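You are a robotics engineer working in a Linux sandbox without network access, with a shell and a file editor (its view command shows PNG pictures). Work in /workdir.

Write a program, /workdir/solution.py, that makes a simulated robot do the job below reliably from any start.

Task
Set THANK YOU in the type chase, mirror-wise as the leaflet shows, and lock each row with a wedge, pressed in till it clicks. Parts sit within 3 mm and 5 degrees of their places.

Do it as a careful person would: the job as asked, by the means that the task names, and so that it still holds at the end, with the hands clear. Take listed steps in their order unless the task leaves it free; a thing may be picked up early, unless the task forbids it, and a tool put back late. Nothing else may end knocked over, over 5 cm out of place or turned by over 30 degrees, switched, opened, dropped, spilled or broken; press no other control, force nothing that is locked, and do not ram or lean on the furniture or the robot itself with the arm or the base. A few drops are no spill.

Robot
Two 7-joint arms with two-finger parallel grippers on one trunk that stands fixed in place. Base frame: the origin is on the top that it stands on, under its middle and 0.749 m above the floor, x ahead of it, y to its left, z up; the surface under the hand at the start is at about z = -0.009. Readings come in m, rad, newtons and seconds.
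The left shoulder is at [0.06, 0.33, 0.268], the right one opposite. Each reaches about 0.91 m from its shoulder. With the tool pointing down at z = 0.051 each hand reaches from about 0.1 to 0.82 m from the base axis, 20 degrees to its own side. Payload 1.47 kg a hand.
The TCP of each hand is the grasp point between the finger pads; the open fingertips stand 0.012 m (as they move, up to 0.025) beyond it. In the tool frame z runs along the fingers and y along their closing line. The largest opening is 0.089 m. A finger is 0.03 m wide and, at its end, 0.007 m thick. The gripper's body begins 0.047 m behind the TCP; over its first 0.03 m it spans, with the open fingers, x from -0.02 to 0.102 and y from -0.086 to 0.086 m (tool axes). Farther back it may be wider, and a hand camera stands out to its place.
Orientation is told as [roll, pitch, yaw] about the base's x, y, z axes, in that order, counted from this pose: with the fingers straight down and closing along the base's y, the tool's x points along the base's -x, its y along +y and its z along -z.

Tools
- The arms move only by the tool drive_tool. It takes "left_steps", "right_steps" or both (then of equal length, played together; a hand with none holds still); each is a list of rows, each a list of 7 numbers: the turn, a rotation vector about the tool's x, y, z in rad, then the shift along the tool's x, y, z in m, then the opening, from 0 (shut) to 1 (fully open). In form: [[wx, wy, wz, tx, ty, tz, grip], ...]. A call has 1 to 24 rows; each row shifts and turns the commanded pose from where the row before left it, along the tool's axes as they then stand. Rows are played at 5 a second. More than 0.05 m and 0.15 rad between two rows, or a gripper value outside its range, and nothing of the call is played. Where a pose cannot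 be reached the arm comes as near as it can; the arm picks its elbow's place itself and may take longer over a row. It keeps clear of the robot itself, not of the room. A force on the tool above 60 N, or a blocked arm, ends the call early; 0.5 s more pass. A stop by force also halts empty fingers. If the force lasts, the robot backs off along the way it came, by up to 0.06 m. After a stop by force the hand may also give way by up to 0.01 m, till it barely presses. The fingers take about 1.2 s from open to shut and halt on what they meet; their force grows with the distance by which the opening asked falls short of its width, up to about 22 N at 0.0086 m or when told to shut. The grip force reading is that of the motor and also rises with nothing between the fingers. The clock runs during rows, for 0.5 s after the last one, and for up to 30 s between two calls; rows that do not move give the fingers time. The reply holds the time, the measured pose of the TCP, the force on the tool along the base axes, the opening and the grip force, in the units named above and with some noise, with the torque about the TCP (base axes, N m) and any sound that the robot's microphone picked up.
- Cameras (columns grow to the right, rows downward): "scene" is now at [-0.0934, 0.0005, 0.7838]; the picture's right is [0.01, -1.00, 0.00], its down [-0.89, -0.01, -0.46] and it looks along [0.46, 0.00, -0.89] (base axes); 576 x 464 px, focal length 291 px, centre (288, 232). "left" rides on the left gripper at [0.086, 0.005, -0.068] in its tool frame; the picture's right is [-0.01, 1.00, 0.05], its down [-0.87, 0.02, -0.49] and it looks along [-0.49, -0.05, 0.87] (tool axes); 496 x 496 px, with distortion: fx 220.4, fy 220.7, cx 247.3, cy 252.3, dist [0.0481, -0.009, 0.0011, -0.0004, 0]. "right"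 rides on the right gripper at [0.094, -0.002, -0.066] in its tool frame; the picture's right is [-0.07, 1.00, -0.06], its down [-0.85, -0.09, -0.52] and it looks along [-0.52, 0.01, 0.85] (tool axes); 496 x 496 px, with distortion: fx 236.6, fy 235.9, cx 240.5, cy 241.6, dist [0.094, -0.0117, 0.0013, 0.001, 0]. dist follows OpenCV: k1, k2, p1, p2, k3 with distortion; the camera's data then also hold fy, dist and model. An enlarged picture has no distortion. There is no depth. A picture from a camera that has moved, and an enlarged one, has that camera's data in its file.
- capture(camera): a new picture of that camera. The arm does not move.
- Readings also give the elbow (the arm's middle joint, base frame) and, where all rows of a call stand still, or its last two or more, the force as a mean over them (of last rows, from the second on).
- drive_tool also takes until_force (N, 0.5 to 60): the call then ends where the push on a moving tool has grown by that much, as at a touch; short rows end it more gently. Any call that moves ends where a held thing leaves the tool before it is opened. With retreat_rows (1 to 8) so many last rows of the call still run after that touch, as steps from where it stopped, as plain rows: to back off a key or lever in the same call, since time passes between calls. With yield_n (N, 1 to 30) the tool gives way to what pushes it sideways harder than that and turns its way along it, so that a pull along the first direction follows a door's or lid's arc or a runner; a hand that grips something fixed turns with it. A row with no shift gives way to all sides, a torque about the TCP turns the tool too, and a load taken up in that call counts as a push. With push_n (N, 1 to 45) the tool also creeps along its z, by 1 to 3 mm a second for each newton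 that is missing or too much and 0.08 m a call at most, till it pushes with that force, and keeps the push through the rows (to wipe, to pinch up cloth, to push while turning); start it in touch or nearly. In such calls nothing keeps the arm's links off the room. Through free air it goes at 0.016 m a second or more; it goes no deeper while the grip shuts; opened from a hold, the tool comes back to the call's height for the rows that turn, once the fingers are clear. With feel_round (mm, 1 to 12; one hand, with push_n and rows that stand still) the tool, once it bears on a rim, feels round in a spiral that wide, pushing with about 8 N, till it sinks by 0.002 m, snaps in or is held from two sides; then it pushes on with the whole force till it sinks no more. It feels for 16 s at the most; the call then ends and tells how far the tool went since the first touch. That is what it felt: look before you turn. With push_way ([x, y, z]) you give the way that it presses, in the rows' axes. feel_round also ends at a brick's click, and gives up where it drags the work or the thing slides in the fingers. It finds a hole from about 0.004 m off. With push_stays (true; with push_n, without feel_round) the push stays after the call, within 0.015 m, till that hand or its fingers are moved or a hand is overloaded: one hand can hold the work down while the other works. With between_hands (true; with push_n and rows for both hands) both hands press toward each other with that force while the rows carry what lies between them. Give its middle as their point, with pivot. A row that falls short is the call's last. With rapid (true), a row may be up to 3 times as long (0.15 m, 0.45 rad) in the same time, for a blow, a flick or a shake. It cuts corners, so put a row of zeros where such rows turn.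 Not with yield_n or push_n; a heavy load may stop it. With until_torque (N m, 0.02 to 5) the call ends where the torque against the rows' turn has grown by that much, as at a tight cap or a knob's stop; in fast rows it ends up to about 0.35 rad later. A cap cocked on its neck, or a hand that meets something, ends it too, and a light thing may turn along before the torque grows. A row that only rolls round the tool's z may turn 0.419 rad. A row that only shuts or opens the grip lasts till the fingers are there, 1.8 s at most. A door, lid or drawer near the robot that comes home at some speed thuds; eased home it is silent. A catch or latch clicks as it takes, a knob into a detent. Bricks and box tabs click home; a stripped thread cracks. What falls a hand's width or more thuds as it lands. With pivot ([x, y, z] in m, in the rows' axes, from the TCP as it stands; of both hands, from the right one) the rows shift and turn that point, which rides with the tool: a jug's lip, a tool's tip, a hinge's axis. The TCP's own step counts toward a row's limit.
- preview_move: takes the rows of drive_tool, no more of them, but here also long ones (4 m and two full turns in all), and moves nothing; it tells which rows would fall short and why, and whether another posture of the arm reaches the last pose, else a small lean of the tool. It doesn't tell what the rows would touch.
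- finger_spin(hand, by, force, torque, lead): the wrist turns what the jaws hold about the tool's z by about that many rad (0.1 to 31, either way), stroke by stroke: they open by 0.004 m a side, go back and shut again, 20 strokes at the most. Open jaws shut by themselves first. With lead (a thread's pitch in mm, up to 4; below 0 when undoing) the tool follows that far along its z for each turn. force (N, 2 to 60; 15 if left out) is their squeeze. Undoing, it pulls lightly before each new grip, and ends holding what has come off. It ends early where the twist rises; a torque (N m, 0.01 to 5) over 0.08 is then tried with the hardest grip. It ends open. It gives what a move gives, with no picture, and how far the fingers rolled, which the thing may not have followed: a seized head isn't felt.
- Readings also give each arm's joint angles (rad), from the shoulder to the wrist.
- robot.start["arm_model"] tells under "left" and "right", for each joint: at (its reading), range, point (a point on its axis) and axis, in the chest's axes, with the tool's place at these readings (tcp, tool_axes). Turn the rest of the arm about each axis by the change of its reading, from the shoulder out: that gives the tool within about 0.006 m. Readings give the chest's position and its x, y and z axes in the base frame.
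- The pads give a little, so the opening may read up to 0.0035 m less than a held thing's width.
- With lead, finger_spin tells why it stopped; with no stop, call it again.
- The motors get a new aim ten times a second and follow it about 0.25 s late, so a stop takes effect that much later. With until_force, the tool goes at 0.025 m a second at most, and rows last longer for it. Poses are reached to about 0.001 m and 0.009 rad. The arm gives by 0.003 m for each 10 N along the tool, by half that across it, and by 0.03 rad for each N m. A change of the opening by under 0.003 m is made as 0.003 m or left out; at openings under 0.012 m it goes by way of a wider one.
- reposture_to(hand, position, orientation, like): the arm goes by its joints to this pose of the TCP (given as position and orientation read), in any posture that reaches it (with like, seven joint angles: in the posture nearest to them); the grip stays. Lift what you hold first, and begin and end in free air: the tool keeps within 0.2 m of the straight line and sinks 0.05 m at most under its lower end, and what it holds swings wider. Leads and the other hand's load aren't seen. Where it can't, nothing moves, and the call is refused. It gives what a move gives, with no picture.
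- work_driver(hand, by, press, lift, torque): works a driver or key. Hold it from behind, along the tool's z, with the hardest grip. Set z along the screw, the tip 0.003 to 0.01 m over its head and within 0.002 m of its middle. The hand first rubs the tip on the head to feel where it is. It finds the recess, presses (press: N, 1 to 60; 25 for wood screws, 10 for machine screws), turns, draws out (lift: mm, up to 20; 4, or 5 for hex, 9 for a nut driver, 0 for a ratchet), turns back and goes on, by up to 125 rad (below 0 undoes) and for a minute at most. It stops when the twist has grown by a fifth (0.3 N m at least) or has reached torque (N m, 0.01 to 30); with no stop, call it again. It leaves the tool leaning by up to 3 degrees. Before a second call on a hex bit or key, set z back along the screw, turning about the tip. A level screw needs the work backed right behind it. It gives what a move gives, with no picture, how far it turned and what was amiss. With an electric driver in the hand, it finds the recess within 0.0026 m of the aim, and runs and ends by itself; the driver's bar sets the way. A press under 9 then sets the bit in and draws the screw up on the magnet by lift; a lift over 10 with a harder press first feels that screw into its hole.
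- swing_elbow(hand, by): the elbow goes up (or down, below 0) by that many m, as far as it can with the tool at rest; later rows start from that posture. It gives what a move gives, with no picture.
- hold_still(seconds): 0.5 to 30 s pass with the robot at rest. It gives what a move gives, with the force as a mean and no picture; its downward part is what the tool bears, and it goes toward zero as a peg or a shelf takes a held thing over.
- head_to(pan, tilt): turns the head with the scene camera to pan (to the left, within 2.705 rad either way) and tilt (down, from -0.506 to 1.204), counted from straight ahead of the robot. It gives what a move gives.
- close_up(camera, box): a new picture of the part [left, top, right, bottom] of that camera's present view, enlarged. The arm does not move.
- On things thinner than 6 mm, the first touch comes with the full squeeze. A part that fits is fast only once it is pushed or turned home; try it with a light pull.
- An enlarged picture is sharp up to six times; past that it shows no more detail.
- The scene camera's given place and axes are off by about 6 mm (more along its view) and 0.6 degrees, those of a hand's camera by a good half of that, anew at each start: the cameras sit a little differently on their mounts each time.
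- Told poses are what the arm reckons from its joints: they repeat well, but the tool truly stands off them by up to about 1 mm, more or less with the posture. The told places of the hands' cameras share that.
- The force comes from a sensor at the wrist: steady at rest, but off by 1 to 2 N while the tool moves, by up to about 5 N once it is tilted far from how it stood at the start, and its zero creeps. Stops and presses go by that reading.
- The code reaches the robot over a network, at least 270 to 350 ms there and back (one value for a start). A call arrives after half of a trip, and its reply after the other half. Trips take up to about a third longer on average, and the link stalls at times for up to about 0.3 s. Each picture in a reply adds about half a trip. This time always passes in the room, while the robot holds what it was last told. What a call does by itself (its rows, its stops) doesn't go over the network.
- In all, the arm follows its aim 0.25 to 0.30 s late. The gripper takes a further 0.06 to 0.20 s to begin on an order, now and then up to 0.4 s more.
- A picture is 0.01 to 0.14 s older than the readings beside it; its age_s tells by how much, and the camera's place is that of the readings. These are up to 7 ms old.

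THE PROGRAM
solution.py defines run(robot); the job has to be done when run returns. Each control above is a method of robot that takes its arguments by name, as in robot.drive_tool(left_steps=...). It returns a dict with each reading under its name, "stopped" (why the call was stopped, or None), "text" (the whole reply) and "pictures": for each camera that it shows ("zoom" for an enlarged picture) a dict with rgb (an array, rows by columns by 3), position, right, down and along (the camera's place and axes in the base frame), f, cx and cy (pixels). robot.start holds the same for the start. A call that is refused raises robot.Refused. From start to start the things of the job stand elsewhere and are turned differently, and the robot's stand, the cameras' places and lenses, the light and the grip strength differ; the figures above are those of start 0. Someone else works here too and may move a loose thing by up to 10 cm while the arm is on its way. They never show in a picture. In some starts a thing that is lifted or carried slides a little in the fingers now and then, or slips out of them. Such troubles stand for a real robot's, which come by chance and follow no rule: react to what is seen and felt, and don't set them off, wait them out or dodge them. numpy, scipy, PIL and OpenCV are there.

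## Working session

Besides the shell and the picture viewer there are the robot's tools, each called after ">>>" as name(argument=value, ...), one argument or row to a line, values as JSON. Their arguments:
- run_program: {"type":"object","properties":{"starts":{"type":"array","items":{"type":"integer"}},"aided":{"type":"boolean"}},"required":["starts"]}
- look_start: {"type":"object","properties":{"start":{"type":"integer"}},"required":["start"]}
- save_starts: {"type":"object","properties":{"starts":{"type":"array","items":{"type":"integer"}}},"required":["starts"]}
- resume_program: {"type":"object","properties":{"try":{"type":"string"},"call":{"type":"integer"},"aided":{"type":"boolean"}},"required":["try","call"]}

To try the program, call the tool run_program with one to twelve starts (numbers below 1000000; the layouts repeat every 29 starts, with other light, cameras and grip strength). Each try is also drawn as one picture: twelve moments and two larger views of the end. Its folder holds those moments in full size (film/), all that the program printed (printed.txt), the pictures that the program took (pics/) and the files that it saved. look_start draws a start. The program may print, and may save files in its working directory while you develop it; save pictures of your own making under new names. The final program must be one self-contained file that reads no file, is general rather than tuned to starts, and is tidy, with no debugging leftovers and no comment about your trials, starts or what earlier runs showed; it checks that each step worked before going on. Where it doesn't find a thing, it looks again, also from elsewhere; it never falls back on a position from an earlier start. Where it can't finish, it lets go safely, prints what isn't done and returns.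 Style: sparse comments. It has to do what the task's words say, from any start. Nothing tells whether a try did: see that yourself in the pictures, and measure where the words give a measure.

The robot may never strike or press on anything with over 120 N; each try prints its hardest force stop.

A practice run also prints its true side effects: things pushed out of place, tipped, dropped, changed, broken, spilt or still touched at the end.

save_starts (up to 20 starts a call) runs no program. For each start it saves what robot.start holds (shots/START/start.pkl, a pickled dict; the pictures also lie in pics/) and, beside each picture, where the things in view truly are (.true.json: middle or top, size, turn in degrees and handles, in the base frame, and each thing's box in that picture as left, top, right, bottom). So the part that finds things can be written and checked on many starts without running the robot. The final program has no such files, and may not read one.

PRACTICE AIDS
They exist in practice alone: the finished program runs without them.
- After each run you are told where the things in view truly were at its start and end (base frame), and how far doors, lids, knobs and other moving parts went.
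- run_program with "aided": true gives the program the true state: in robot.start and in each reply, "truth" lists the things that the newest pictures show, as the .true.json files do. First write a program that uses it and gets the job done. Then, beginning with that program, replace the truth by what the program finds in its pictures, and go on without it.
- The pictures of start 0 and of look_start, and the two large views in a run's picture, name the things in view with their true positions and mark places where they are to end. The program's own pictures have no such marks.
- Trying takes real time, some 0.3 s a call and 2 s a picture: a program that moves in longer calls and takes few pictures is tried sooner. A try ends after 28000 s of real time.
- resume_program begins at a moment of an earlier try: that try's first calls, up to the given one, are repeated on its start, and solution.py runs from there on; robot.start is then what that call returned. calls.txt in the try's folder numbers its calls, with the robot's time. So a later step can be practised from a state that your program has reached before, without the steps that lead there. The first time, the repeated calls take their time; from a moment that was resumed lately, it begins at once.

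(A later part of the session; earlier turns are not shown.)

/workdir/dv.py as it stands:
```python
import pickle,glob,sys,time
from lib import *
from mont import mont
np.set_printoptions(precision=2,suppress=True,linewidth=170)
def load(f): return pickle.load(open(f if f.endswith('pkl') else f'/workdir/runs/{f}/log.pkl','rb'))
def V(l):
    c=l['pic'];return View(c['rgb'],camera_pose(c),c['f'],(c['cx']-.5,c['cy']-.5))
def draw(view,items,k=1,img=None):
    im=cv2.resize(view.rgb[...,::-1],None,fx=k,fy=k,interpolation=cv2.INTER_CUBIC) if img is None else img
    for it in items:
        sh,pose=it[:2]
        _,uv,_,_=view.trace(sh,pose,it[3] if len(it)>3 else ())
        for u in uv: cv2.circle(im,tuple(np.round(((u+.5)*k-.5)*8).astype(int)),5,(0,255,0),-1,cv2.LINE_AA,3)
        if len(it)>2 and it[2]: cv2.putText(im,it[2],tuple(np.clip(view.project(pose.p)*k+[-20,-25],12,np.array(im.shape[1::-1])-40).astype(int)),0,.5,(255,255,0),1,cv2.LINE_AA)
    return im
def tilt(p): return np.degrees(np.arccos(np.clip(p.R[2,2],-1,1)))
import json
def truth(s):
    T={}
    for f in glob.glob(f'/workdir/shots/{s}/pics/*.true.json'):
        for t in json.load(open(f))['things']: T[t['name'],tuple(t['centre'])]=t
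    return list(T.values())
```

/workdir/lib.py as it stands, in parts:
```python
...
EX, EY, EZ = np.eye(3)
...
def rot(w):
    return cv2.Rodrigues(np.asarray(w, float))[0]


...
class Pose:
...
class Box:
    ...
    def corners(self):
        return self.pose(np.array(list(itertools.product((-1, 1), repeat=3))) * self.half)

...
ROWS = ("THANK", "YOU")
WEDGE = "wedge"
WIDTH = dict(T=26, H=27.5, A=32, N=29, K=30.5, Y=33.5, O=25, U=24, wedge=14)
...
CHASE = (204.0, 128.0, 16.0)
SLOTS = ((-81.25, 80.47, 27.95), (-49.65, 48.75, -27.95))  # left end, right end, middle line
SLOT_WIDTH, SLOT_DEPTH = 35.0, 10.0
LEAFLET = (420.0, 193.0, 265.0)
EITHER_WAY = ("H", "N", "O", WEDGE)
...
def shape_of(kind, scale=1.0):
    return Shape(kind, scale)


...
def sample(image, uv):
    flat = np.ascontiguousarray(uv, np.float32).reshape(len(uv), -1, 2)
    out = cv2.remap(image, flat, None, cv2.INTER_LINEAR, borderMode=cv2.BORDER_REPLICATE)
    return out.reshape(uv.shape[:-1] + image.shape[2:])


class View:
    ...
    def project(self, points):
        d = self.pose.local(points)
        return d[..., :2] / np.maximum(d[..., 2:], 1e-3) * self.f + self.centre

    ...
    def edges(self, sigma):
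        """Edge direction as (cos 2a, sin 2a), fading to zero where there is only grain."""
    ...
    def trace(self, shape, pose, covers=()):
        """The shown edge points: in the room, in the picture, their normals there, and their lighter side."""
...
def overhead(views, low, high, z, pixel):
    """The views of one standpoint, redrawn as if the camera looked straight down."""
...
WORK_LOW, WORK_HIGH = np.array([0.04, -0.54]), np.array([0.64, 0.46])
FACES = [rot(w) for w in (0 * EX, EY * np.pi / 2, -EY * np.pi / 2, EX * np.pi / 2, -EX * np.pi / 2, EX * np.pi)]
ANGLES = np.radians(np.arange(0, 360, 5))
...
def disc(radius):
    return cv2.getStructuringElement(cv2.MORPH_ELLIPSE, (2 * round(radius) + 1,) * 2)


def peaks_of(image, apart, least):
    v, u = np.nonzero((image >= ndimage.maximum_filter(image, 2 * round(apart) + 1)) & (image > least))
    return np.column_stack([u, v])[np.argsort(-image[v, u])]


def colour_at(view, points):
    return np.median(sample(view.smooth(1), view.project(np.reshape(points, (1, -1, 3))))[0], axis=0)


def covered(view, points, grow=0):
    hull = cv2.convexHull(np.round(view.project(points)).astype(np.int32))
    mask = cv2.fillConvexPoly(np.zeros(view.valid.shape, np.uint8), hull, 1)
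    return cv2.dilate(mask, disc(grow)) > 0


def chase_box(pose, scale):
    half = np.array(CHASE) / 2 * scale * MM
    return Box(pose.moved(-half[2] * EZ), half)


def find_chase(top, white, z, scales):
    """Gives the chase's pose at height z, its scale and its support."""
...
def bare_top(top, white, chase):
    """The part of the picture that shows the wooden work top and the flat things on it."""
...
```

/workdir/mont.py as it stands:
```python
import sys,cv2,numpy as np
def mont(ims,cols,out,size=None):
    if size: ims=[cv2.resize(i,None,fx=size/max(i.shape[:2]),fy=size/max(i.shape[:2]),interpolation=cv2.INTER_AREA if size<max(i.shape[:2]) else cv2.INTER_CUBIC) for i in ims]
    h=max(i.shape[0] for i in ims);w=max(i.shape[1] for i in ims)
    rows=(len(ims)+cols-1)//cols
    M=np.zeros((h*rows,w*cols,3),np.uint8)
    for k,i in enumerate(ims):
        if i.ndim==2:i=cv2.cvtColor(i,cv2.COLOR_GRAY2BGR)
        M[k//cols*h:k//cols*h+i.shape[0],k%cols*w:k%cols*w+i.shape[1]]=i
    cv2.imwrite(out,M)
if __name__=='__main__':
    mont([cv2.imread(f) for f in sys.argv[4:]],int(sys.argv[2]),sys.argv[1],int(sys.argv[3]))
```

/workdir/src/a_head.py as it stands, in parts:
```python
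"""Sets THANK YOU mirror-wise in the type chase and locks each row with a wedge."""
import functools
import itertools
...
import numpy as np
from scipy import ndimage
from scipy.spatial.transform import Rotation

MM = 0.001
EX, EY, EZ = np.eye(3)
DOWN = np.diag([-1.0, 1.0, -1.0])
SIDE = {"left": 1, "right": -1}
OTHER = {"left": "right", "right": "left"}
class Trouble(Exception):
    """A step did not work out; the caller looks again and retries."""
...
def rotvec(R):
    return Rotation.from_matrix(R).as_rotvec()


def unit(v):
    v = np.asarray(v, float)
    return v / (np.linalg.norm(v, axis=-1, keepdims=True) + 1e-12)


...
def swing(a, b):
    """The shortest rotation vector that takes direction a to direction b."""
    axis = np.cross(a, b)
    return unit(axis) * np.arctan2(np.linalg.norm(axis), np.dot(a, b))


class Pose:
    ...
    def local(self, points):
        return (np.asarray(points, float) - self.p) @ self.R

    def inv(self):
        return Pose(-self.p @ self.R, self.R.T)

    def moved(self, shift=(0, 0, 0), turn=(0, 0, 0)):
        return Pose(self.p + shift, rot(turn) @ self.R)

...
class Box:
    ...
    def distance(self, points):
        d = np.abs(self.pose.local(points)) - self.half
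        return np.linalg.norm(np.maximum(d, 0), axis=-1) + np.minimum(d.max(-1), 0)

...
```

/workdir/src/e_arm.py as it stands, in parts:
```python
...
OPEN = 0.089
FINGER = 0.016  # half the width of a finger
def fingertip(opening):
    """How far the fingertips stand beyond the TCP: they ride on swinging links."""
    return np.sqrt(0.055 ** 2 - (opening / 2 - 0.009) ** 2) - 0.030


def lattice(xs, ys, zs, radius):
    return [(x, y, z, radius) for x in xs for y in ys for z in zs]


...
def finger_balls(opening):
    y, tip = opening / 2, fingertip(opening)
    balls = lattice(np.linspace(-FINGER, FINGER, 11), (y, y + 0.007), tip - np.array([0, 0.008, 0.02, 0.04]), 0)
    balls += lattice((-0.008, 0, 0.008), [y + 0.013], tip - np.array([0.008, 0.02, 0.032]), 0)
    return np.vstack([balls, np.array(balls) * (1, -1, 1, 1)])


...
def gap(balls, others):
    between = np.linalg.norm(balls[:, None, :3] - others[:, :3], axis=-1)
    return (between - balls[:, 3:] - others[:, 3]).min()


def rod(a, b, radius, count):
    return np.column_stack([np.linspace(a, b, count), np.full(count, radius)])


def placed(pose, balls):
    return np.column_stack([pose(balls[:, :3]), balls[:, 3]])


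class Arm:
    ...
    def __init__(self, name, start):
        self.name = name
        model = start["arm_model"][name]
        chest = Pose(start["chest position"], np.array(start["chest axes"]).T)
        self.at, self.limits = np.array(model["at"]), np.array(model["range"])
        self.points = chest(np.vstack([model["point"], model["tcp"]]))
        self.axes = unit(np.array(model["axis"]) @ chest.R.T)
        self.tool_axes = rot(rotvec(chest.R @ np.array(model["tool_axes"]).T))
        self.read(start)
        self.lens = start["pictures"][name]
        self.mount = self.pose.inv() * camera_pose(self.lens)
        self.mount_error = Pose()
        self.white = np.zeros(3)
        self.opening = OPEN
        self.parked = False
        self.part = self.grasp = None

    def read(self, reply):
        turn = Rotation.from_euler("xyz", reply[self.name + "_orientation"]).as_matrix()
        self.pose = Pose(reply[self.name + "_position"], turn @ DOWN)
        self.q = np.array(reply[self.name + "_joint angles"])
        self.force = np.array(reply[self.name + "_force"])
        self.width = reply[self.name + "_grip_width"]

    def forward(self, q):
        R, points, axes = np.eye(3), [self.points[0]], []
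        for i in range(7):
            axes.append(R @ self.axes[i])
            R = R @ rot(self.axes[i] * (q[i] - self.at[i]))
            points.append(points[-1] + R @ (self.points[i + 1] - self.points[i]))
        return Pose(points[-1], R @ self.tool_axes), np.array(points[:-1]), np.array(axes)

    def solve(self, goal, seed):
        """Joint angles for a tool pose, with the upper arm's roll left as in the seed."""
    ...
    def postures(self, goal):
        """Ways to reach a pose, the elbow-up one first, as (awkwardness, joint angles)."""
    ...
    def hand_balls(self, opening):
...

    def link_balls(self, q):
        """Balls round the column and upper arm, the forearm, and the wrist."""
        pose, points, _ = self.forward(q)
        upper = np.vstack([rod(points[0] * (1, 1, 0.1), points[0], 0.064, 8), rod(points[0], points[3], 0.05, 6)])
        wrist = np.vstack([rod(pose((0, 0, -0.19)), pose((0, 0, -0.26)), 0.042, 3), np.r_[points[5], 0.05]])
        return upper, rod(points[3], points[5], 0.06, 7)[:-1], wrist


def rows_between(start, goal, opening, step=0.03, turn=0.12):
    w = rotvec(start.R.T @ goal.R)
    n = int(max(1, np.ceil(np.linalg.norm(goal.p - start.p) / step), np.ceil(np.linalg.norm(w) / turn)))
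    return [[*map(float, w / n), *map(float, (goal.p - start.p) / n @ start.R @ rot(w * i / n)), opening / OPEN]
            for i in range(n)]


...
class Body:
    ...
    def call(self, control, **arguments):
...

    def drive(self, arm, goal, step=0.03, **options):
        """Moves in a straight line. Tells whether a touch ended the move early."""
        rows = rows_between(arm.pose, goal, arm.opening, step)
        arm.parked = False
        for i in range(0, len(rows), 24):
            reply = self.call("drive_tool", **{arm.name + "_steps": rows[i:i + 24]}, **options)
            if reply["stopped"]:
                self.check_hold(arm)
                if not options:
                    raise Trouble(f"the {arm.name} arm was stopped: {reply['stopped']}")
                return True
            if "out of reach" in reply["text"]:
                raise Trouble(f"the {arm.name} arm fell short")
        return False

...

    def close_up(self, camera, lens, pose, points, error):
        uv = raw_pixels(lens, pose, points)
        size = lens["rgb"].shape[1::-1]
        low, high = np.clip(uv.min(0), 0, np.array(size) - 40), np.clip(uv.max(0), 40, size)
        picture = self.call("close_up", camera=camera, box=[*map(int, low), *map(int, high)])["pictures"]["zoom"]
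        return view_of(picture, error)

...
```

```bash
cd /workdir && cat > /tmp/t1.py <<'E'
import sys; sys.path.insert(0,'/workdir')
from dv import *
for s in list(range(21))+[29,58]:
    st=load(f'shots/{s}/start.pkl');print(s,st['left_position'],st['right_position'],np.abs(st['left_orientation']+st['right_orientation']).max(),st['head pan, tilt'])
print(st.keys())
ims=[]
for f in sorted(glob.glob('runs/007*/log.pkl')):
    L=[l for l in load(f) if l['cam']=='scene'][:7];vs=[V(l) for l in L];T={t['name']:t for l in L for t in l['truth']}
    white=colour_at(vs[0],[[.06,s*.33,z] for s in(1,-1) for z in np.linspace(.15,.3,12)])
    top=overhead(vs,WORK_LOW-.1,WORK_HIGH+.1,0,.0015)
    ch,s,sup=find_chase(top,white,.011,(.93,1.,1.07))
    bare=bare_top(top,white,chase_box(ch,s));tc=T['type chase'];off=ch.p-[*tc['centre'][:2],tc['foot_top_z'][1]]
    ridge=cv2.morphologyEx(cv2.GaussianBlur(top.log[...,2],(0,0),1),cv2.MORPH_TOPHAT,disc(5))
    im=top.rgb[...,::-1].copy();im[(ridge>.1)&~bare]=(0,255,0)
    t=T['shirt basket'];c=Box(Pose(np.array(t['centre'])+off,rot(EZ*np.radians(t['yaw']))),np.array(t['size'])/2).corners()[1::2]
    cv2.polylines(im,[cv2.convexHull(top.project(c).astype(np.int32))],True,(0,0,255))
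    ims.append(im[:400,:300])
print(L[1]['pic']['rgb'].shape)
cv2.imwrite('/tmp/m.png',np.vstack([np.hstack(ims[:3]),np.hstack(ims[3:])]))
E
python3 /tmp/t1.py
```

```text
0 [0.5078, 0.036, 0.3298] [0.4828, -0.3683, 0.2534] 0.002 [0.007, 1.087]
1 [0.4135, 0.4894, 0.2808] [0.4587, 0.0633, 0.2595] 0.002 [0.049, 1.147]
2 [0.4453, 0.1258, 0.2406] [0.5351, -0.3237, 0.2347] 0.002 [-0.106, 1.114]
3 [0.3858, 0.0665, 0.3193] [0.381, -0.2626, 0.3383] 0.003 [-0.049, 1.086]
4 [0.4616, 0.1632, 0.2839] [0.4087, -0.218, 0.284] 0.009 [-0.202, 1.129]
5 [0.4209, 0.1932, 0.2405] [0.3534, -0.1684, 0.3208] 0.002 [-0.182, 0.901]
6 [0.4422, 0.1364, 0.2789] [0.3592, -0.1557, 0.3406] 0.002 [-0.185, 1.091]
7 [0.5317, -0.0263, 0.2417] [0.4606, -0.3873, 0.2579] 0.0 [-0.243, 1.1]
8 [0.463, 0.0127, 0.287] [0.4799, -0.4463, 0.3011] 0.002 [-0.26, 1.089]
9 [0.4428, 0.1358, 0.2524] [0.3526, -0.1692, 0.3267] 0.004 [0.148, 1.122]
10 [0.3837, 0.0775, 0.3037] [0.4229, -0.3024, 0.2776] 0.002 [0.075, 1.115]
11 [0.4251, 0.1822, 0.3041] [0.3745, -0.1144, 0.3209] 0.002 [-0.04, 1.101]
12 [0.3904, -0.0336, 0.2979] [0.3708, -0.5253, 0.3501] 0.002 [-0.175, 1.072]
13 [0.4635, -0.008, 0.3104] [0.3948, -0.3833, 0.3423] 0.002 [-0.239, 1.15]
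14 [0.3844, 0.0747, 0.2974] [0.4136, -0.3421, 0.2638] 0.002 [-0.115, 1.136]
15 [0.4358, 0.2254, 0.2477] [0.378, -0.1041, 0.33] 0.002 [0.04, 1.108]
16 [0.5455, 0.019, 0.293] [0.431, -0.4131, 0.3274] 0.002 [-0.126, 1.052]
17 [0.3756, 0.112, 0.3044] [0.401, -0.2318, 0.3351] 0.004 [0.014, 1.042]
18 [0.3885, 0.0505, 0.3225] [0.393, -0.2987, 0.289] 0.004 [-0.18, 1.115]
19 [0.4009, 0.2317, 0.3067] [0.3808, -0.0915, 0.3091] 0.001 [-0.11, 1.03]
20 [0.4621, 0.0223, 0.3372] [0.3669, -0.3737, 0.317] 0.002 [-0.4, 1.115]
29 [0.4546, 0.0868, 0.2336] [0.3372, -0.317, 0.3418] 0.002 [-0.185, 1.063]
58 [0.3871, 0.0605, 0.2813] [0.4544, -0.316, 0.2412] 0.004 [0.056, 1.094]
dict_keys(['stopped', 'text', 'clock', 'left_position', 'left_orientation', 'left_force', 'left_moment', 'left_grip_width', 'left_grip_force', 'left_joint angles', 'left_elbow', 'right_position', 'right_orientation', 'right_force', 'right_moment', 'right_grip_width', 'right_grip_force', 'right_joint angles', 'right_elbow', 'chest position', 'chest axes', 'head pan, tilt', 'pictures', 'arm_model'])
(464, 576, 3)
```

View /tmp/m.png

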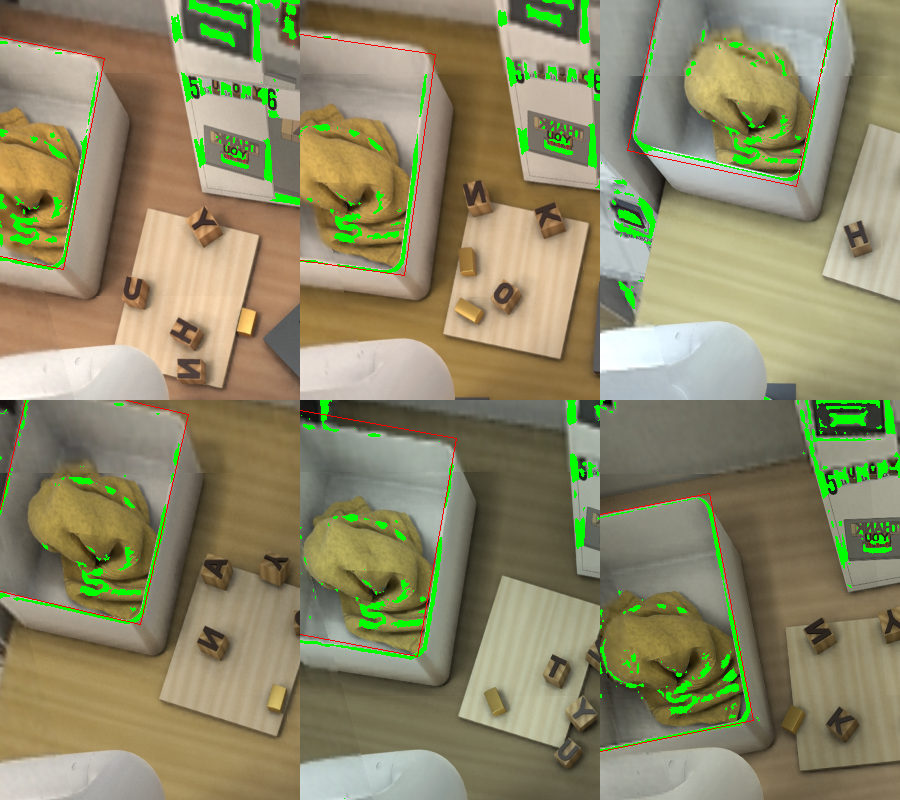

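```bash
cd /workdir && cat > src/f_room.py <<'E'


# ---------------------------------------------------------------- what is known of the room

BOARD = 0.008  # thickness of the type boards
RIM = 0.088  # height taken for the rim of whatever else stands on the top
POST = rod((0, 0, 0), (-0.05, 0, 0.75), 0.052, 16)
HALF_TURN = Pose(R=rot(EZ * np.pi))


def upper_face(pose):
    axis = np.abs(pose.R[2]).argmax()
    return np.eye(3)[axis] * np.sign(pose.R[2, axis])


def tilt_of(pose):
    return np.arccos(min(1, np.abs(pose.R[2]).max()))


def upright(pose):
    return upper_face(pose)[2] > 0


def levelled(pose):
    return pose.moved(turn=swing(pose.R @ upper_face(pose), EZ)) if tilt_of(pose) < 0.05 else pose


def alike(a, b, shift, turn):
    return np.linalg.norm(a.p - b.p) < shift and np.trace(a.R.T @ b.R) > 1 + 2 * np.cos(turn)


class Part:
    def __init__(self, kind, scale, pose):
        self.kind, self.shape, self.pose = kind, shape_of(kind, scale), pose
        self.sure = False  # a hand's camera has shown what it is and which way up it lies
        self.seat = None  # its pose in the chase once it is set

    @property
    def box(self):
        return Box(self.pose, self.shape.half)

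    def extent(self, direction):
        return np.abs(direction) @ self.shape.half


class Place:
    def __init__(self, row, index):
        self.row, self.index, self.kind = row, index, [*ROWS[row], WEDGE][index]
        self.part, self.clicked = None, False

    def seat(self, scale):
        """Rows run from the right end of their slot; the wedge goes in at the left end."""
        left, right, middle = SLOTS[self.row]
        before = sum(WIDTH[letter] + 0.2 for letter in ROWS[self.row][:self.index])
        x = left + 0.9 + WIDTH[WEDGE] / 2 if self.kind == WEDGE else right - before - WIDTH[self.kind] / 2
        return Pose(np.array([x, middle, -SLOT_DEPTH]) * scale * MM + shape_of(self.kind, scale).half * EZ)

    @property
    def done(self):
        return self.part is not None and (self.kind != WEDGE or self.clicked)

    def __str__(self):
        return f"the {self.kind} of {ROWS[self.row]}"


class Room:
    def __init__(self):
        self.scale, self.table = 1.0, -0.005
        self.chase = self.leaflet = self.top = self.bare = self.clutter = None
        self.parts, self.flat_spots = [], []

    @property
    def loose(self):
        return [part for part in self.parts if part.seat is None]

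    def move_chase(self, pose):
        self.chase = pose
        for part in self.parts:
            if part.seat is not None:
                part.pose = pose * part.seat

    def frame_boxes(self):
        """The bars of the chase round its slots."""
        x, y, half = CHASE[0] / 2, CHASE[1] / 2, SLOT_WIDTH / 2
        (_, _, upper), (_, _, lower) = SLOTS
        bars = [(-x, x, upper + half, y), (-x, x, lower + half, upper - half), (-x, x, -y, lower - half)]
        for left, right, middle in SLOTS:
            bars += [(-x, left, middle - half, middle + half), (right, x, middle - half, middle + half)]
        size = self.scale * MM / 2
        return [Box(self.chase * Pose(np.array([a + b, c + d, -CHASE[2]]) * size),
                    np.array([b - a, d - c, CHASE[2] - 1]) * size) for a, b, c, d in bars]

    def ledges(self):
        """The free parts of the frame on either side of the short slot."""
        return [self.chase(np.array([x, -38, 0]) * self.scale * MM) for x in (-80, 80)]

    def map_clutter(self, top, bare, robot):
        """Notes how far each point of the top is from things that stand on it, and where it is flat and free."""
        self.top, self.bare = top, bare | robot
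        known = robot | ~top.valid
        if self.leaflet is not None:
            w, d, h = np.array(LEAFLET) * MM
            known |= covered(top, self.leaflet([(x, d * k, h * k) for x in (-w / 2, w / 2) for k in (0, 1)]), 12)
        solid = cv2.morphologyEx(np.uint8(~bare & ~known), cv2.MORPH_OPEN, disc(8))
        ridge = cv2.morphologyEx(cv2.GaussianBlur(top.log[..., 2], (0, 0), 1), cv2.MORPH_TOPHAT, disc(5))
        rims = (ridge > 0.08) & cv2.dilate(solid, disc(2))
        ground = top.ground(np.dstack(np.indices(bare.shape)[::-1]), self.table)
        for height in np.linspace(0, RIM, 20):
            solid |= sample(rims, top.project(ground + height * EZ))
        pixel = top.pixel(EZ * self.table)
        self.clutter = np.float32(ndimage.distance_transform_edt(1 - solid) - ndimage.distance_transform_edt(solid))
        self.clutter *= pixel
        busy = np.linalg.norm(cv2.GaussianBlur(top.edges(1.0), (0, 0), 1.5), axis=-1) + ~bare + (self.clutter < 0.05)
        busy = cv2.GaussianBlur(cv2.dilate(busy, disc(0.032 / pixel)), (0, 0), 4)
        handy = (np.abs(ground[..., 0] - 0.32) < 0.2) & (np.abs(ground[..., 1]) < 0.36)
        self.flat_spots = [ground[v, u] for u, v in peaks_of((1 - busy) * handy, 0.04 / pixel, 0.6)[:12]]

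    def is_bare(self, points):
        return sample(np.uint8(self.bare), self.top.project(points)) > 0

    def wide_gap(self, balls):
        """Clearance from the large things, whose places are known only roughly."""
        p = balls[:, :3]
        limit = max([0.52] + [abs(part.pose.p[1]) + 0.11 for part in self.parts])
        gaps = [limit - np.abs(p[:, 1])]
        if self.clutter is not None:
            aside = sample(self.clutter, self.top.project(p * (1, 1, 0) + EZ * self.table)[None])[0]
            above = p[:, 2] - self.table - RIM - np.clip(-aside / 2, 0, 0.1)
            gaps.append(np.where(np.minimum(aside, above) > 0, np.hypot(aside, above), np.maximum(aside, above)))
        if self.leaflet is not None:
            (x, y, z), (w, d, h) = self.leaflet.local(p).T, np.array(LEAFLET) * MM
            gaps += [np.max([(z * d - y * h) / np.hypot(d, h), np.abs(x) - w / 2, z - h], axis=0) - 4 * MM, d - y]
        return (np.min(gaps, axis=0) - balls[:, 3]).min()

    def part_gap(self, balls, skip=()):
        return min([(part.box.distance(balls[:, :3]) - balls[:, 3]).min() for part in self.parts if part not in skip],
                   default=1.0)

    def chase_gap(self, balls):
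        if self.chase is None:
            return 1.0
        return (chase_box(self.chase, self.scale).distance(balls[:, :3]) - balls[:, 3]).min()

    def floor_gap(self, balls):
        return min(self.chase_gap(balls), (balls[:, 2] - balls[:, 3]).min() - self.table - BOARD)
E
cat > src/g_plan.py <<'E'


# ---------------------------------------------------------------- planning

HOVER = 0.06
OWN_GAP = 0.014  # the robot refuses to come closer to itself
EXTRA_MOVE = 3.0  # the cost of putting a part down and taking it anew

Reach = collections.namedtuple("Reach", "cost hover q")
Pick = collections.namedtuple("Pick", "cost arm grasp opening reach")
Move = collections.namedtuple("Move", "cost part pick rest reach place")


def tight(clearance, wanted):
    return 3 * max(0, 1 - clearance / wanted) ** 2


def cheapest(options, enough=0.0):
    best = None
    for option in filter(None, options):
        if best is None or option.cost < best.cost:
            best = option
        if best.cost <= enough:
            break
    return best


def grasp_at(part, tip, back, closing):
    """The tool's pose in the part's axes, with the middle of the fingertips at tip."""
    R = np.column_stack([np.cross(closing, -back), closing, -back])
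    return Pose(tip + back * fingertip(2 * part.extent(closing)), R)


def setting_grasps(part):
    """By the ends, high enough to clear the frame, with no finger beside the neighbour."""
    tip = np.array([min(0, part.extent(EX) - FINGER - MM), 0,
                    (SLOT_DEPTH * part.shape.scale + 2.3) * MM - part.extent(EZ)])
    return [grasp_at(part, tip, EZ, closing) for closing in (EY, -EY)]


def turning_grasps(part, up):
    """Leaning so that the fingers clear both the face it lies on and the one it is to stand on."""
    clear = (1.5 if part.kind == WEDGE else 2.2) * MM
    for new_up, (lean, cost), side in itertools.product((EX, -EX) if up[2] else (EZ,),
                                                        ((1.05, 0), (0.93, 0.6), (0.8, 1.5), (0.6, 2.0)), (1, -1)):
        tip = sum(a * (clear + FINGER * k - part.extent(a)) for a, k in ((up, np.sin(lean)), (new_up, np.cos(lean))))
        yield cost, grasp_at(part, tip, up * np.cos(lean) + new_up * np.sin(lean), side * np.cross(up, new_up)), new_up


def carrying_grasps(part, up):
    for along in (sign * np.roll(up, k) for k in (1, 2) for sign in (1, -1)):
        for lean, aside, depth, side in itertools.product((0, 0.26, 0.52, 0.79), (0, 0.008), (0.016, 0.010), (1, -1)):
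            low = max(2.5 * MM - part.extent(up), part.extent(up) - depth - 0.01 * lean)
            corner = up * low + along * (FINGER * (1 - lean / 0.79) + aside)
            back = up * np.cos(lean) + along * np.sin(lean)
            tip = corner + FINGER * (up * np.sin(lean) - along * np.cos(lean))
            yield lean + 50 * (aside + 0.016 - depth), grasp_at(part, tip, back, side * np.cross(up, along)), up


def way_out(tool, pose):
    """The direction in which the tool leaves a part, scaled to a unit rise."""
    way = pose.R @ upper_face(pose) - tool.R[:, 2]
    return way / max(way[2], 0.5)


class Planner:
    def __init__(self, arms, room):
        self.arms, self.room = arms, room
        self.failures = []
        self.parking = {}
        for name, arm in arms.items():
            pose = Pose((0.31, 0.33 * SIDE[name], 0.45), rot(EZ * np.pi) @ DOWN)
            self.parking[name] = Reach(0, pose, next(arm.postures(pose))[1])

    def arm_gaps(self, arm, q, opening, other_q=None):
        """The arm's clearance from the robot itself and from the room."""
        other = self.arms[OTHER[arm.name]]
        fixed = np.vstack([POST, *other.balls(self.parking[other.name].q if other_q is None else other_q, OPEN)])
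        upper, forearm, hand = arm.balls(q, opening)
        moving = np.vstack([forearm, hand])
        return min(gap(hand, upper), gap(moving, fixed)), self.room.wide_gap(moving)

    def posture(self, arm, tool, hover, opening):
        best = None
        for awkward, q in arm.postures(tool):
            if best is not None and best.cost <= awkward:
                break
            above = arm.solve(hover, q)
            if above is None:
                continue
            own, wide = np.min([self.arm_gaps(arm, angles, opening) for angles in (q, above)], axis=0)
            if own > OWN_GAP and wide > 0:
                spare = np.minimum(q - arm.limits[:, 0], arm.limits[:, 1] - q).min()
                cost = awkward + tight(own - OWN_GAP, 0.015) / 2 + tight(wide, 0.02) + tight(spare, 0.25)
                best = cheapest([best, Reach(cost, hover, above)])
                if best.cost < 0.5:
                    break
        if best is None:
            return None
        failed = sum(who is arm and alike(pose, hover, 0.012, 0.15) for who, pose in self.failures)
        return best._replace(cost=best.cost + 1.5 * failed)

    def reach(self, arm, part, pose, grasp, opening, setting=False):
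        """What it costs to bring the open fingers round a part that lies at a pose."""
        tool, room = pose * grasp, self.room
        way = way_out(tool, pose)
        fingers, hand = placed(tool, finger_balls(round(opening, 3))), placed(tool, arm.hand_balls(opening))
        if room.floor_gap(hand) < 2 * MM or fingers[:, 2].min() < pose.p[2] - part.extent(pose.R[2]) + MM:
            return None
        swept = np.vstack([balls + np.r_[way * rise, 0] for balls in (fingers, hand) for rise in (0, 0.012)])
        skip = [p for p in room.parts if p is part or setting and p.seat is not None]
        near = min(room.part_gap(swept, skip), 3 * room.chase_gap(swept), room.floor_gap(hand))
        if near < 0.5 * MM or room.wide_gap(swept) < 0:
            return None
        reach = self.posture(arm, tool, tool.moved(way * HOVER), opening)
        return reach and reach._replace(cost=reach.cost + tight(near, 4 * MM))

    def pick(self, arm, part, pose, grasp, cost=0.0):
        for play, extra in ((0.011, 0), (0.006, 0.8)):
            opening = 2 * part.extent(grasp.R[:, 1]) + play
            if reach := self.reach(arm, part, pose, grasp, opening):
                travel = 0.04 * np.abs(reach.q - arm.q).max() + 0.5 * np.linalg.norm(pose.p - arm.points[0])
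                return Pick(cost + extra + reach.cost + travel, arm, grasp, opening, reach)
        return None

    def settings(self, part, place):
        """The ways to hold a part at its place, as (arm, grasp, its pose there, reach)."""
        seat = self.room.chase * place.seat(self.room.scale)
        return [(arm, turn * grasp, seat * turn, reach)
                for arm in self.arms.values() for grasp in setting_grasps(part)
                if (reach := self.reach(arm, part, seat, grasp, 2 * part.extent(EY) + 0.006, setting=True))
                for turn in (Pose(), HALF_TURN)[:1 + (part.kind in EITHER_WAY)]]

    def direct(self, part, pose, place, settings):
        return cheapest(Move(pick.cost + reach.cost + 0.06 * np.abs(reach.q - pick.reach.q).max(),
                             part, pick, rest, reach, place)
                        for arm, grasp, rest, reach in settings if (pick := self.pick(arm, part, pose, grasp)))

    def picks(self, part, pose, grasps):
        """Each arm's best few picks, each with the face that is to be up afterwards."""
        found, grasps = [], sorted(grasps(part, upper_face(pose)), key=lambda g: g[0])
        for arm in self.arms.values():
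            own = []
            for cost, grasp, up in grasps:
                if len(own) == 4 and own[-1][0].cost < cost + 0.5:
                    break
                if pick := self.pick(arm, part, pose, grasp, cost):
                    own = sorted(own + [(pick, up)], key=lambda p: p[0].cost)[:4]
            found += own
        return sorted(found, key=lambda p: p[0].cost)

    def spots(self, part, away):
        spots = [(0.0, p) for p in self.room.ledges()] + [(0.8, p + EZ * BOARD / 2) for p in self.room.flat_spots]
        for cost, point in spots:
            if away and np.linalg.norm(point - part.pose.p) < 0.06:
                continue
            free = self.room.part_gap(np.r_[point + EZ * 0.008, np.linalg.norm(part.shape.half)][None], [part])
            if free > MM:
                yield (2 - cost if away else cost) + tight(free, 0.006) / 3, point

    def put_downs(self, part, picks, onward, away=False):
        for spot_cost, point in sorted(self.spots(part, away), key=lambda s: s[0]):
            moves = []
            for yaw, (pick, up) in itertools.product(ANGLES[::6], picks):
                rest = Pose(point + EZ * part.extent(up), rot(EZ * (yaw + self.room.chase.yaw)) @ face_up(up))
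                if reach := self.reach(pick.arm, part, rest, pick.grasp, pick.opening):
                    cost = pick.cost + reach.cost + spot_cost + 0.06 * np.abs(reach.q - pick.reach.q).max()
                    moves.append(Move(cost, part, pick, rest, reach, None))
            best = None
            for move in sorted(moves, key=lambda m: m.cost):
                if best is not None and best.cost < move.cost + 0.6:
                    break
                if (further := onward(move.rest)) is not None:
                    best = cheapest([best, move._replace(cost=move.cost + further)])
            yield best

    def transfer(self, part, grasps, onward, away=False):
        picks = self.picks(part, part.pose, grasps)
        return cheapest(self.put_downs(part, picks, onward, away), picks[0][0].cost + 1.6) if picks else None

    def next_move(self, part, place):
        """Sets the part, or turns it up, or carries it to where that can be done, or clears a neighbour away."""
        seat = self.room.chase * place.seat(self.room.scale)
        needed = np.column_stack([Box(seat, part.shape.half * (0.6, 0.6, 1)).corners(), np.full(8, 0.014)])
        settings = self.settings(part, place)
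        skip = [p for p in self.room.parts if p is part or p.seat is not None]
        if not settings or self.room.part_gap(needed, skip) < 0:
            return self.clearing(seat.p, part)

        def onward(pose):
            if upright(pose):
                best = self.direct(part, pose, place, settings)
            else:
                best = cheapest(pick for pick, _ in self.picks(part, pose, turning_grasps))
            return best and best.cost

        move = None
        if upright(part.pose):
            move = self.direct(part, part.pose, place, settings)
        elif tilt_of(part.pose) < 0.05:
            move = self.transfer(part, turning_grasps, onward)
        if move is None or move.cost > EXTRA_MOVE:
            carry = self.transfer(part, carrying_grasps, onward)
            move = cheapest([move, carry and carry._replace(cost=carry.cost + EXTRA_MOVE - 1)])
        return move or self.clearing(part.pose.p, part)

    def clearing(self, point, spared):
        for part in sorted(self.room.loose, key=lambda p: np.linalg.norm(p.pose.p - point)):
            if part is not spared and np.linalg.norm(part.pose.p - point) < 0.08:
                if move := self.transfer(part, carrying_grasps, lambda pose: 0.0, away=True):
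                    return move
        raise Trouble(f"no way was found to bring the {spared.kind} to its place")

    def viewpoint(self, arms, point, distance, eyes=()):
        """An arm and a reach that put its camera on a point, from another side than the given eyes."""
        options = []
        for arm, yaw, lean, farther in itertools.product(arms, ANGLES[::4], (0, 0.3, -0.3), (0, 0.05)):
            R = rot(EZ * yaw) @ DOWN @ rot(-EY * lean)
            camera = Pose(R=R) * arm.mount
            tool = Pose(point - camera((0, 0, distance + farther)), R)
            side = unit(-camera.R[:2, 2])
            repeat = sum(max(0, 0.4 + side @ unit((eye - point)[:2])) ** 2 for eye in eyes)
            travel = 0.05 * (3 - np.trace(arm.pose.R.T @ R)) + 0.3 * arm.parked
            travel += 2 * np.linalg.norm(point - arm.points[0])
            options.append((repeat + travel + abs(lean) + 10 * farther, arm, tool))
        best, owner = None, None
        for cost, arm, tool in sorted(options, key=lambda o: o[0]):
            if best is not None and best.cost < cost + 0.1:
                break
            reach = self.posture(arm, tool, tool, arm.width)
            if reach and (best is None or reach.cost + cost < best.cost):
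                best, owner = reach._replace(cost=reach.cost + cost), arm
        if best is None:
            raise Trouble("no hand can look there")
        return owner, best

    def path_gap(self, arm, q):
        """The least clearance in a posture, as a share of what is wanted on the way."""
        tool, room = arm.forward(q)[0], self.room
        own, wide = self.arm_gaps(arm, q, arm.width, self.arms[OTHER[arm.name]].q)
        low = placed(tool, np.vstack([finger_balls(round(arm.width, 3))[::4], arm.hand_balls(arm.width)]))
        if arm.part is not None:
            load = np.column_stack([Box(tool * arm.grasp.inv(), arm.part.shape.half).corners(), np.zeros(8)])
            low, wide = np.vstack([low, load]), min(wide, room.wide_gap(load))
        return min((own - OWN_GAP + 0.004) / 0.012, wide / 0.02,
                   min(room.part_gap(low, [arm.part]), room.floor_gap(low)) / 0.012)

    def route(self, arm, reach):
        """Stations through which the arm gets to a reach by its joints without meeting anything."""
        def lifted(pose, q, rise):
            return arm.solve(pose.moved(EZ * rise), q)

        def tucked(q):
            return np.array([q[0] + q[2], -0.3, 0, 2.1, 0, 1.3, q[6]])

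        @functools.cache
        def leg(a, b):
            count = int(np.abs(np.subtract(a, b) * (1, 1, 1, 1, 0.7, 0.7, 0.3)).max() / 0.05) + 3
            return min(self.path_gap(arm, q) for q in np.linspace(a, b, count)[1:-1])

        routes = [[]]
        for rise in (0.04, 0.11):
            first, last = lifted(arm.pose, arm.q, rise), lifted(reach.hover, reach.q, rise)
            routes += [[last], [first], [first, last]]
        middle = tucked((arm.q + reach.q) / 2)
        routes += [[middle], [first, middle, last], [tucked(arm.q), tucked(reach.q)],
                   [first, tucked(arm.q), tucked(reach.q), last]]
        wanted = min(1, 0.9 * self.path_gap(arm, arm.q), 0.9 * self.path_gap(arm, reach.q)) - 0.05
        best, least = None, min(0, wanted - 0.2)
        for stations in routes:
            if all(q is not None for q in stations):
                clear = min(leg(tuple(a), tuple(b)) for a, b in itertools.pairwise([arm.q, *stations, reach.q]))
                if clear > least:
                    best, least = stations, clear
                if best is not None and least >= wanted:
                    break
        if best is None:
            raise Trouble(f"no free way was found for the {arm.name} arm")
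        return [Reach(0, arm.forward(q)[0], q) for q in best] + [reach]
E
python3 - <<'E'
import re
p='/workdir/src/a_head.py';s=open(p).read()
s=s.replace("import functools","import collections\nimport functools").replace("from scipy import ndimage\n","from scipy import ndimage\nfrom scipy.optimize import least_squares\n")
open(p,'w').write(s)
p='/workdir/src/f_room.py';s=open(p).read()
s=s.replace('''def tilt_of(pose):''','''def face_up(face):
    return next(R for R in FACES if R[2] @ face > 0.9)


def tilt_of(pose):''')
open(p,'w').write(s)
p='/workdir/src/e_arm.py';s=open(p).read()
a=s.index('    def link_balls');b=s.index('def rows_between')
s=s[:a]+'''    def balls(self, q, opening):
        """Balls round the column and upper arm, the forearm, and the wrist and hand."""
        pose, points, _ = self.forward(q)
        upper = np.vstack([rod(points[0] * (1, 1, 0.1), points[0], 0.064, 8), rod(points[0], points[3], 0.05, 6)])
        tips = lattice((-0.011, 0.011), (-opening / 2 - 0.005, opening / 2 + 0.005), (0.018, 0), 0.006)
        hand = np.vstack([tips, self.hand_balls(opening), rod((0, 0, -0.19), (0, 0, -0.26), 0.042, 3)])
        return upper, rod(points[3], points[5], 0.06, 7)[:-1], np.vstack([placed(pose, hand), np.r_[points[5], 0.05]])


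'''+s[b:]
a=s.index('    def drive(self');b=s.index('    def close_up')
s=s[:a]+'''    def drive(self, arm, goal, step=0.02, **options):
        """Moves in a straight line. Tells whether a touch ended the move early."""
        rows = rows_between(arm.aim, goal, arm.opening, step)
        arm.parked = False
        for i in range(0, len(rows), 24):
            reply = self.call("drive_tool", **{arm.name + "_steps": rows[i:i + 24]}, **options)
            arm.aim = arm.pose
            self.check_hold(arm)
            if reply["stopped"] and options:
                return True
            if reply["stopped"] or "out of reach" in reply["text"]:
                raise Trouble(f"the {arm.name} arm did not arrive: {reply['stopped'] or 'out of reach'}")
        # Rows start from the commanded pose, which the measured one only scatters about.
        arm.aim = goal.moved(0.3 * (arm.pose.p - goal.p), 0.3 * rotvec(arm.pose.R @ goal.R.T))
        if not alike(arm.pose, goal, 1.5 * MM, 0.015):
            arm.aim = arm.pose
        return False

    def touch(self, arm, goal, force=4.0):
        return self.drive(arm, goal, 0.005, until_force=force)

    def reposture(self, arm, goal, q):
        arm.parked = False
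        angles = Rotation.from_matrix(goal.R @ DOWN).as_euler("xyz")
        reply = self.call("reposture_to", hand=arm.name, position=goal.p.tolist(), orientation=angles.tolist(),
                          like=q.tolist())
        arm.aim = arm.pose
        self.check_hold(arm)
        if reply["stopped"] or np.linalg.norm(arm.pose.p - goal.p) > 0.005:
            raise Trouble(f"the {arm.name} arm did not arrive: {reply['stopped']}")

    def grip(self, arm, opening):
        arm.opening = float(np.clip(opening, 0, OPEN))
        self.call("drive_tool", **{arm.name + "_steps": [[0, 0, 0, 0, 0, 0, arm.opening / OPEN]] * 2})

    def check_hold(self, arm):
        part = arm.part
        if part is not None:
            part.pose = arm.pose * arm.grasp.inv()
            if arm.width < 2 * part.extent(np.round(arm.grasp.R[:, 1])) - 6 * MM:
                arm.part, part.lost = None, True
                raise Trouble(f"the {part.kind} is not in the fingers")

'''+s[b:]
s=s.replace("        self.opening = OPEN\n","        self.aim, self.opening = self.pose, OPEN\n")
open(p,'w').write(s)
p='/workdir/src/f_room.py';s=open(p).read()
s=s.replace("        self.seat = None  #","        self.lost = False\n        self.seat = None  #")
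open(p,'w').write(s)
E
```

```text
(no output)
```

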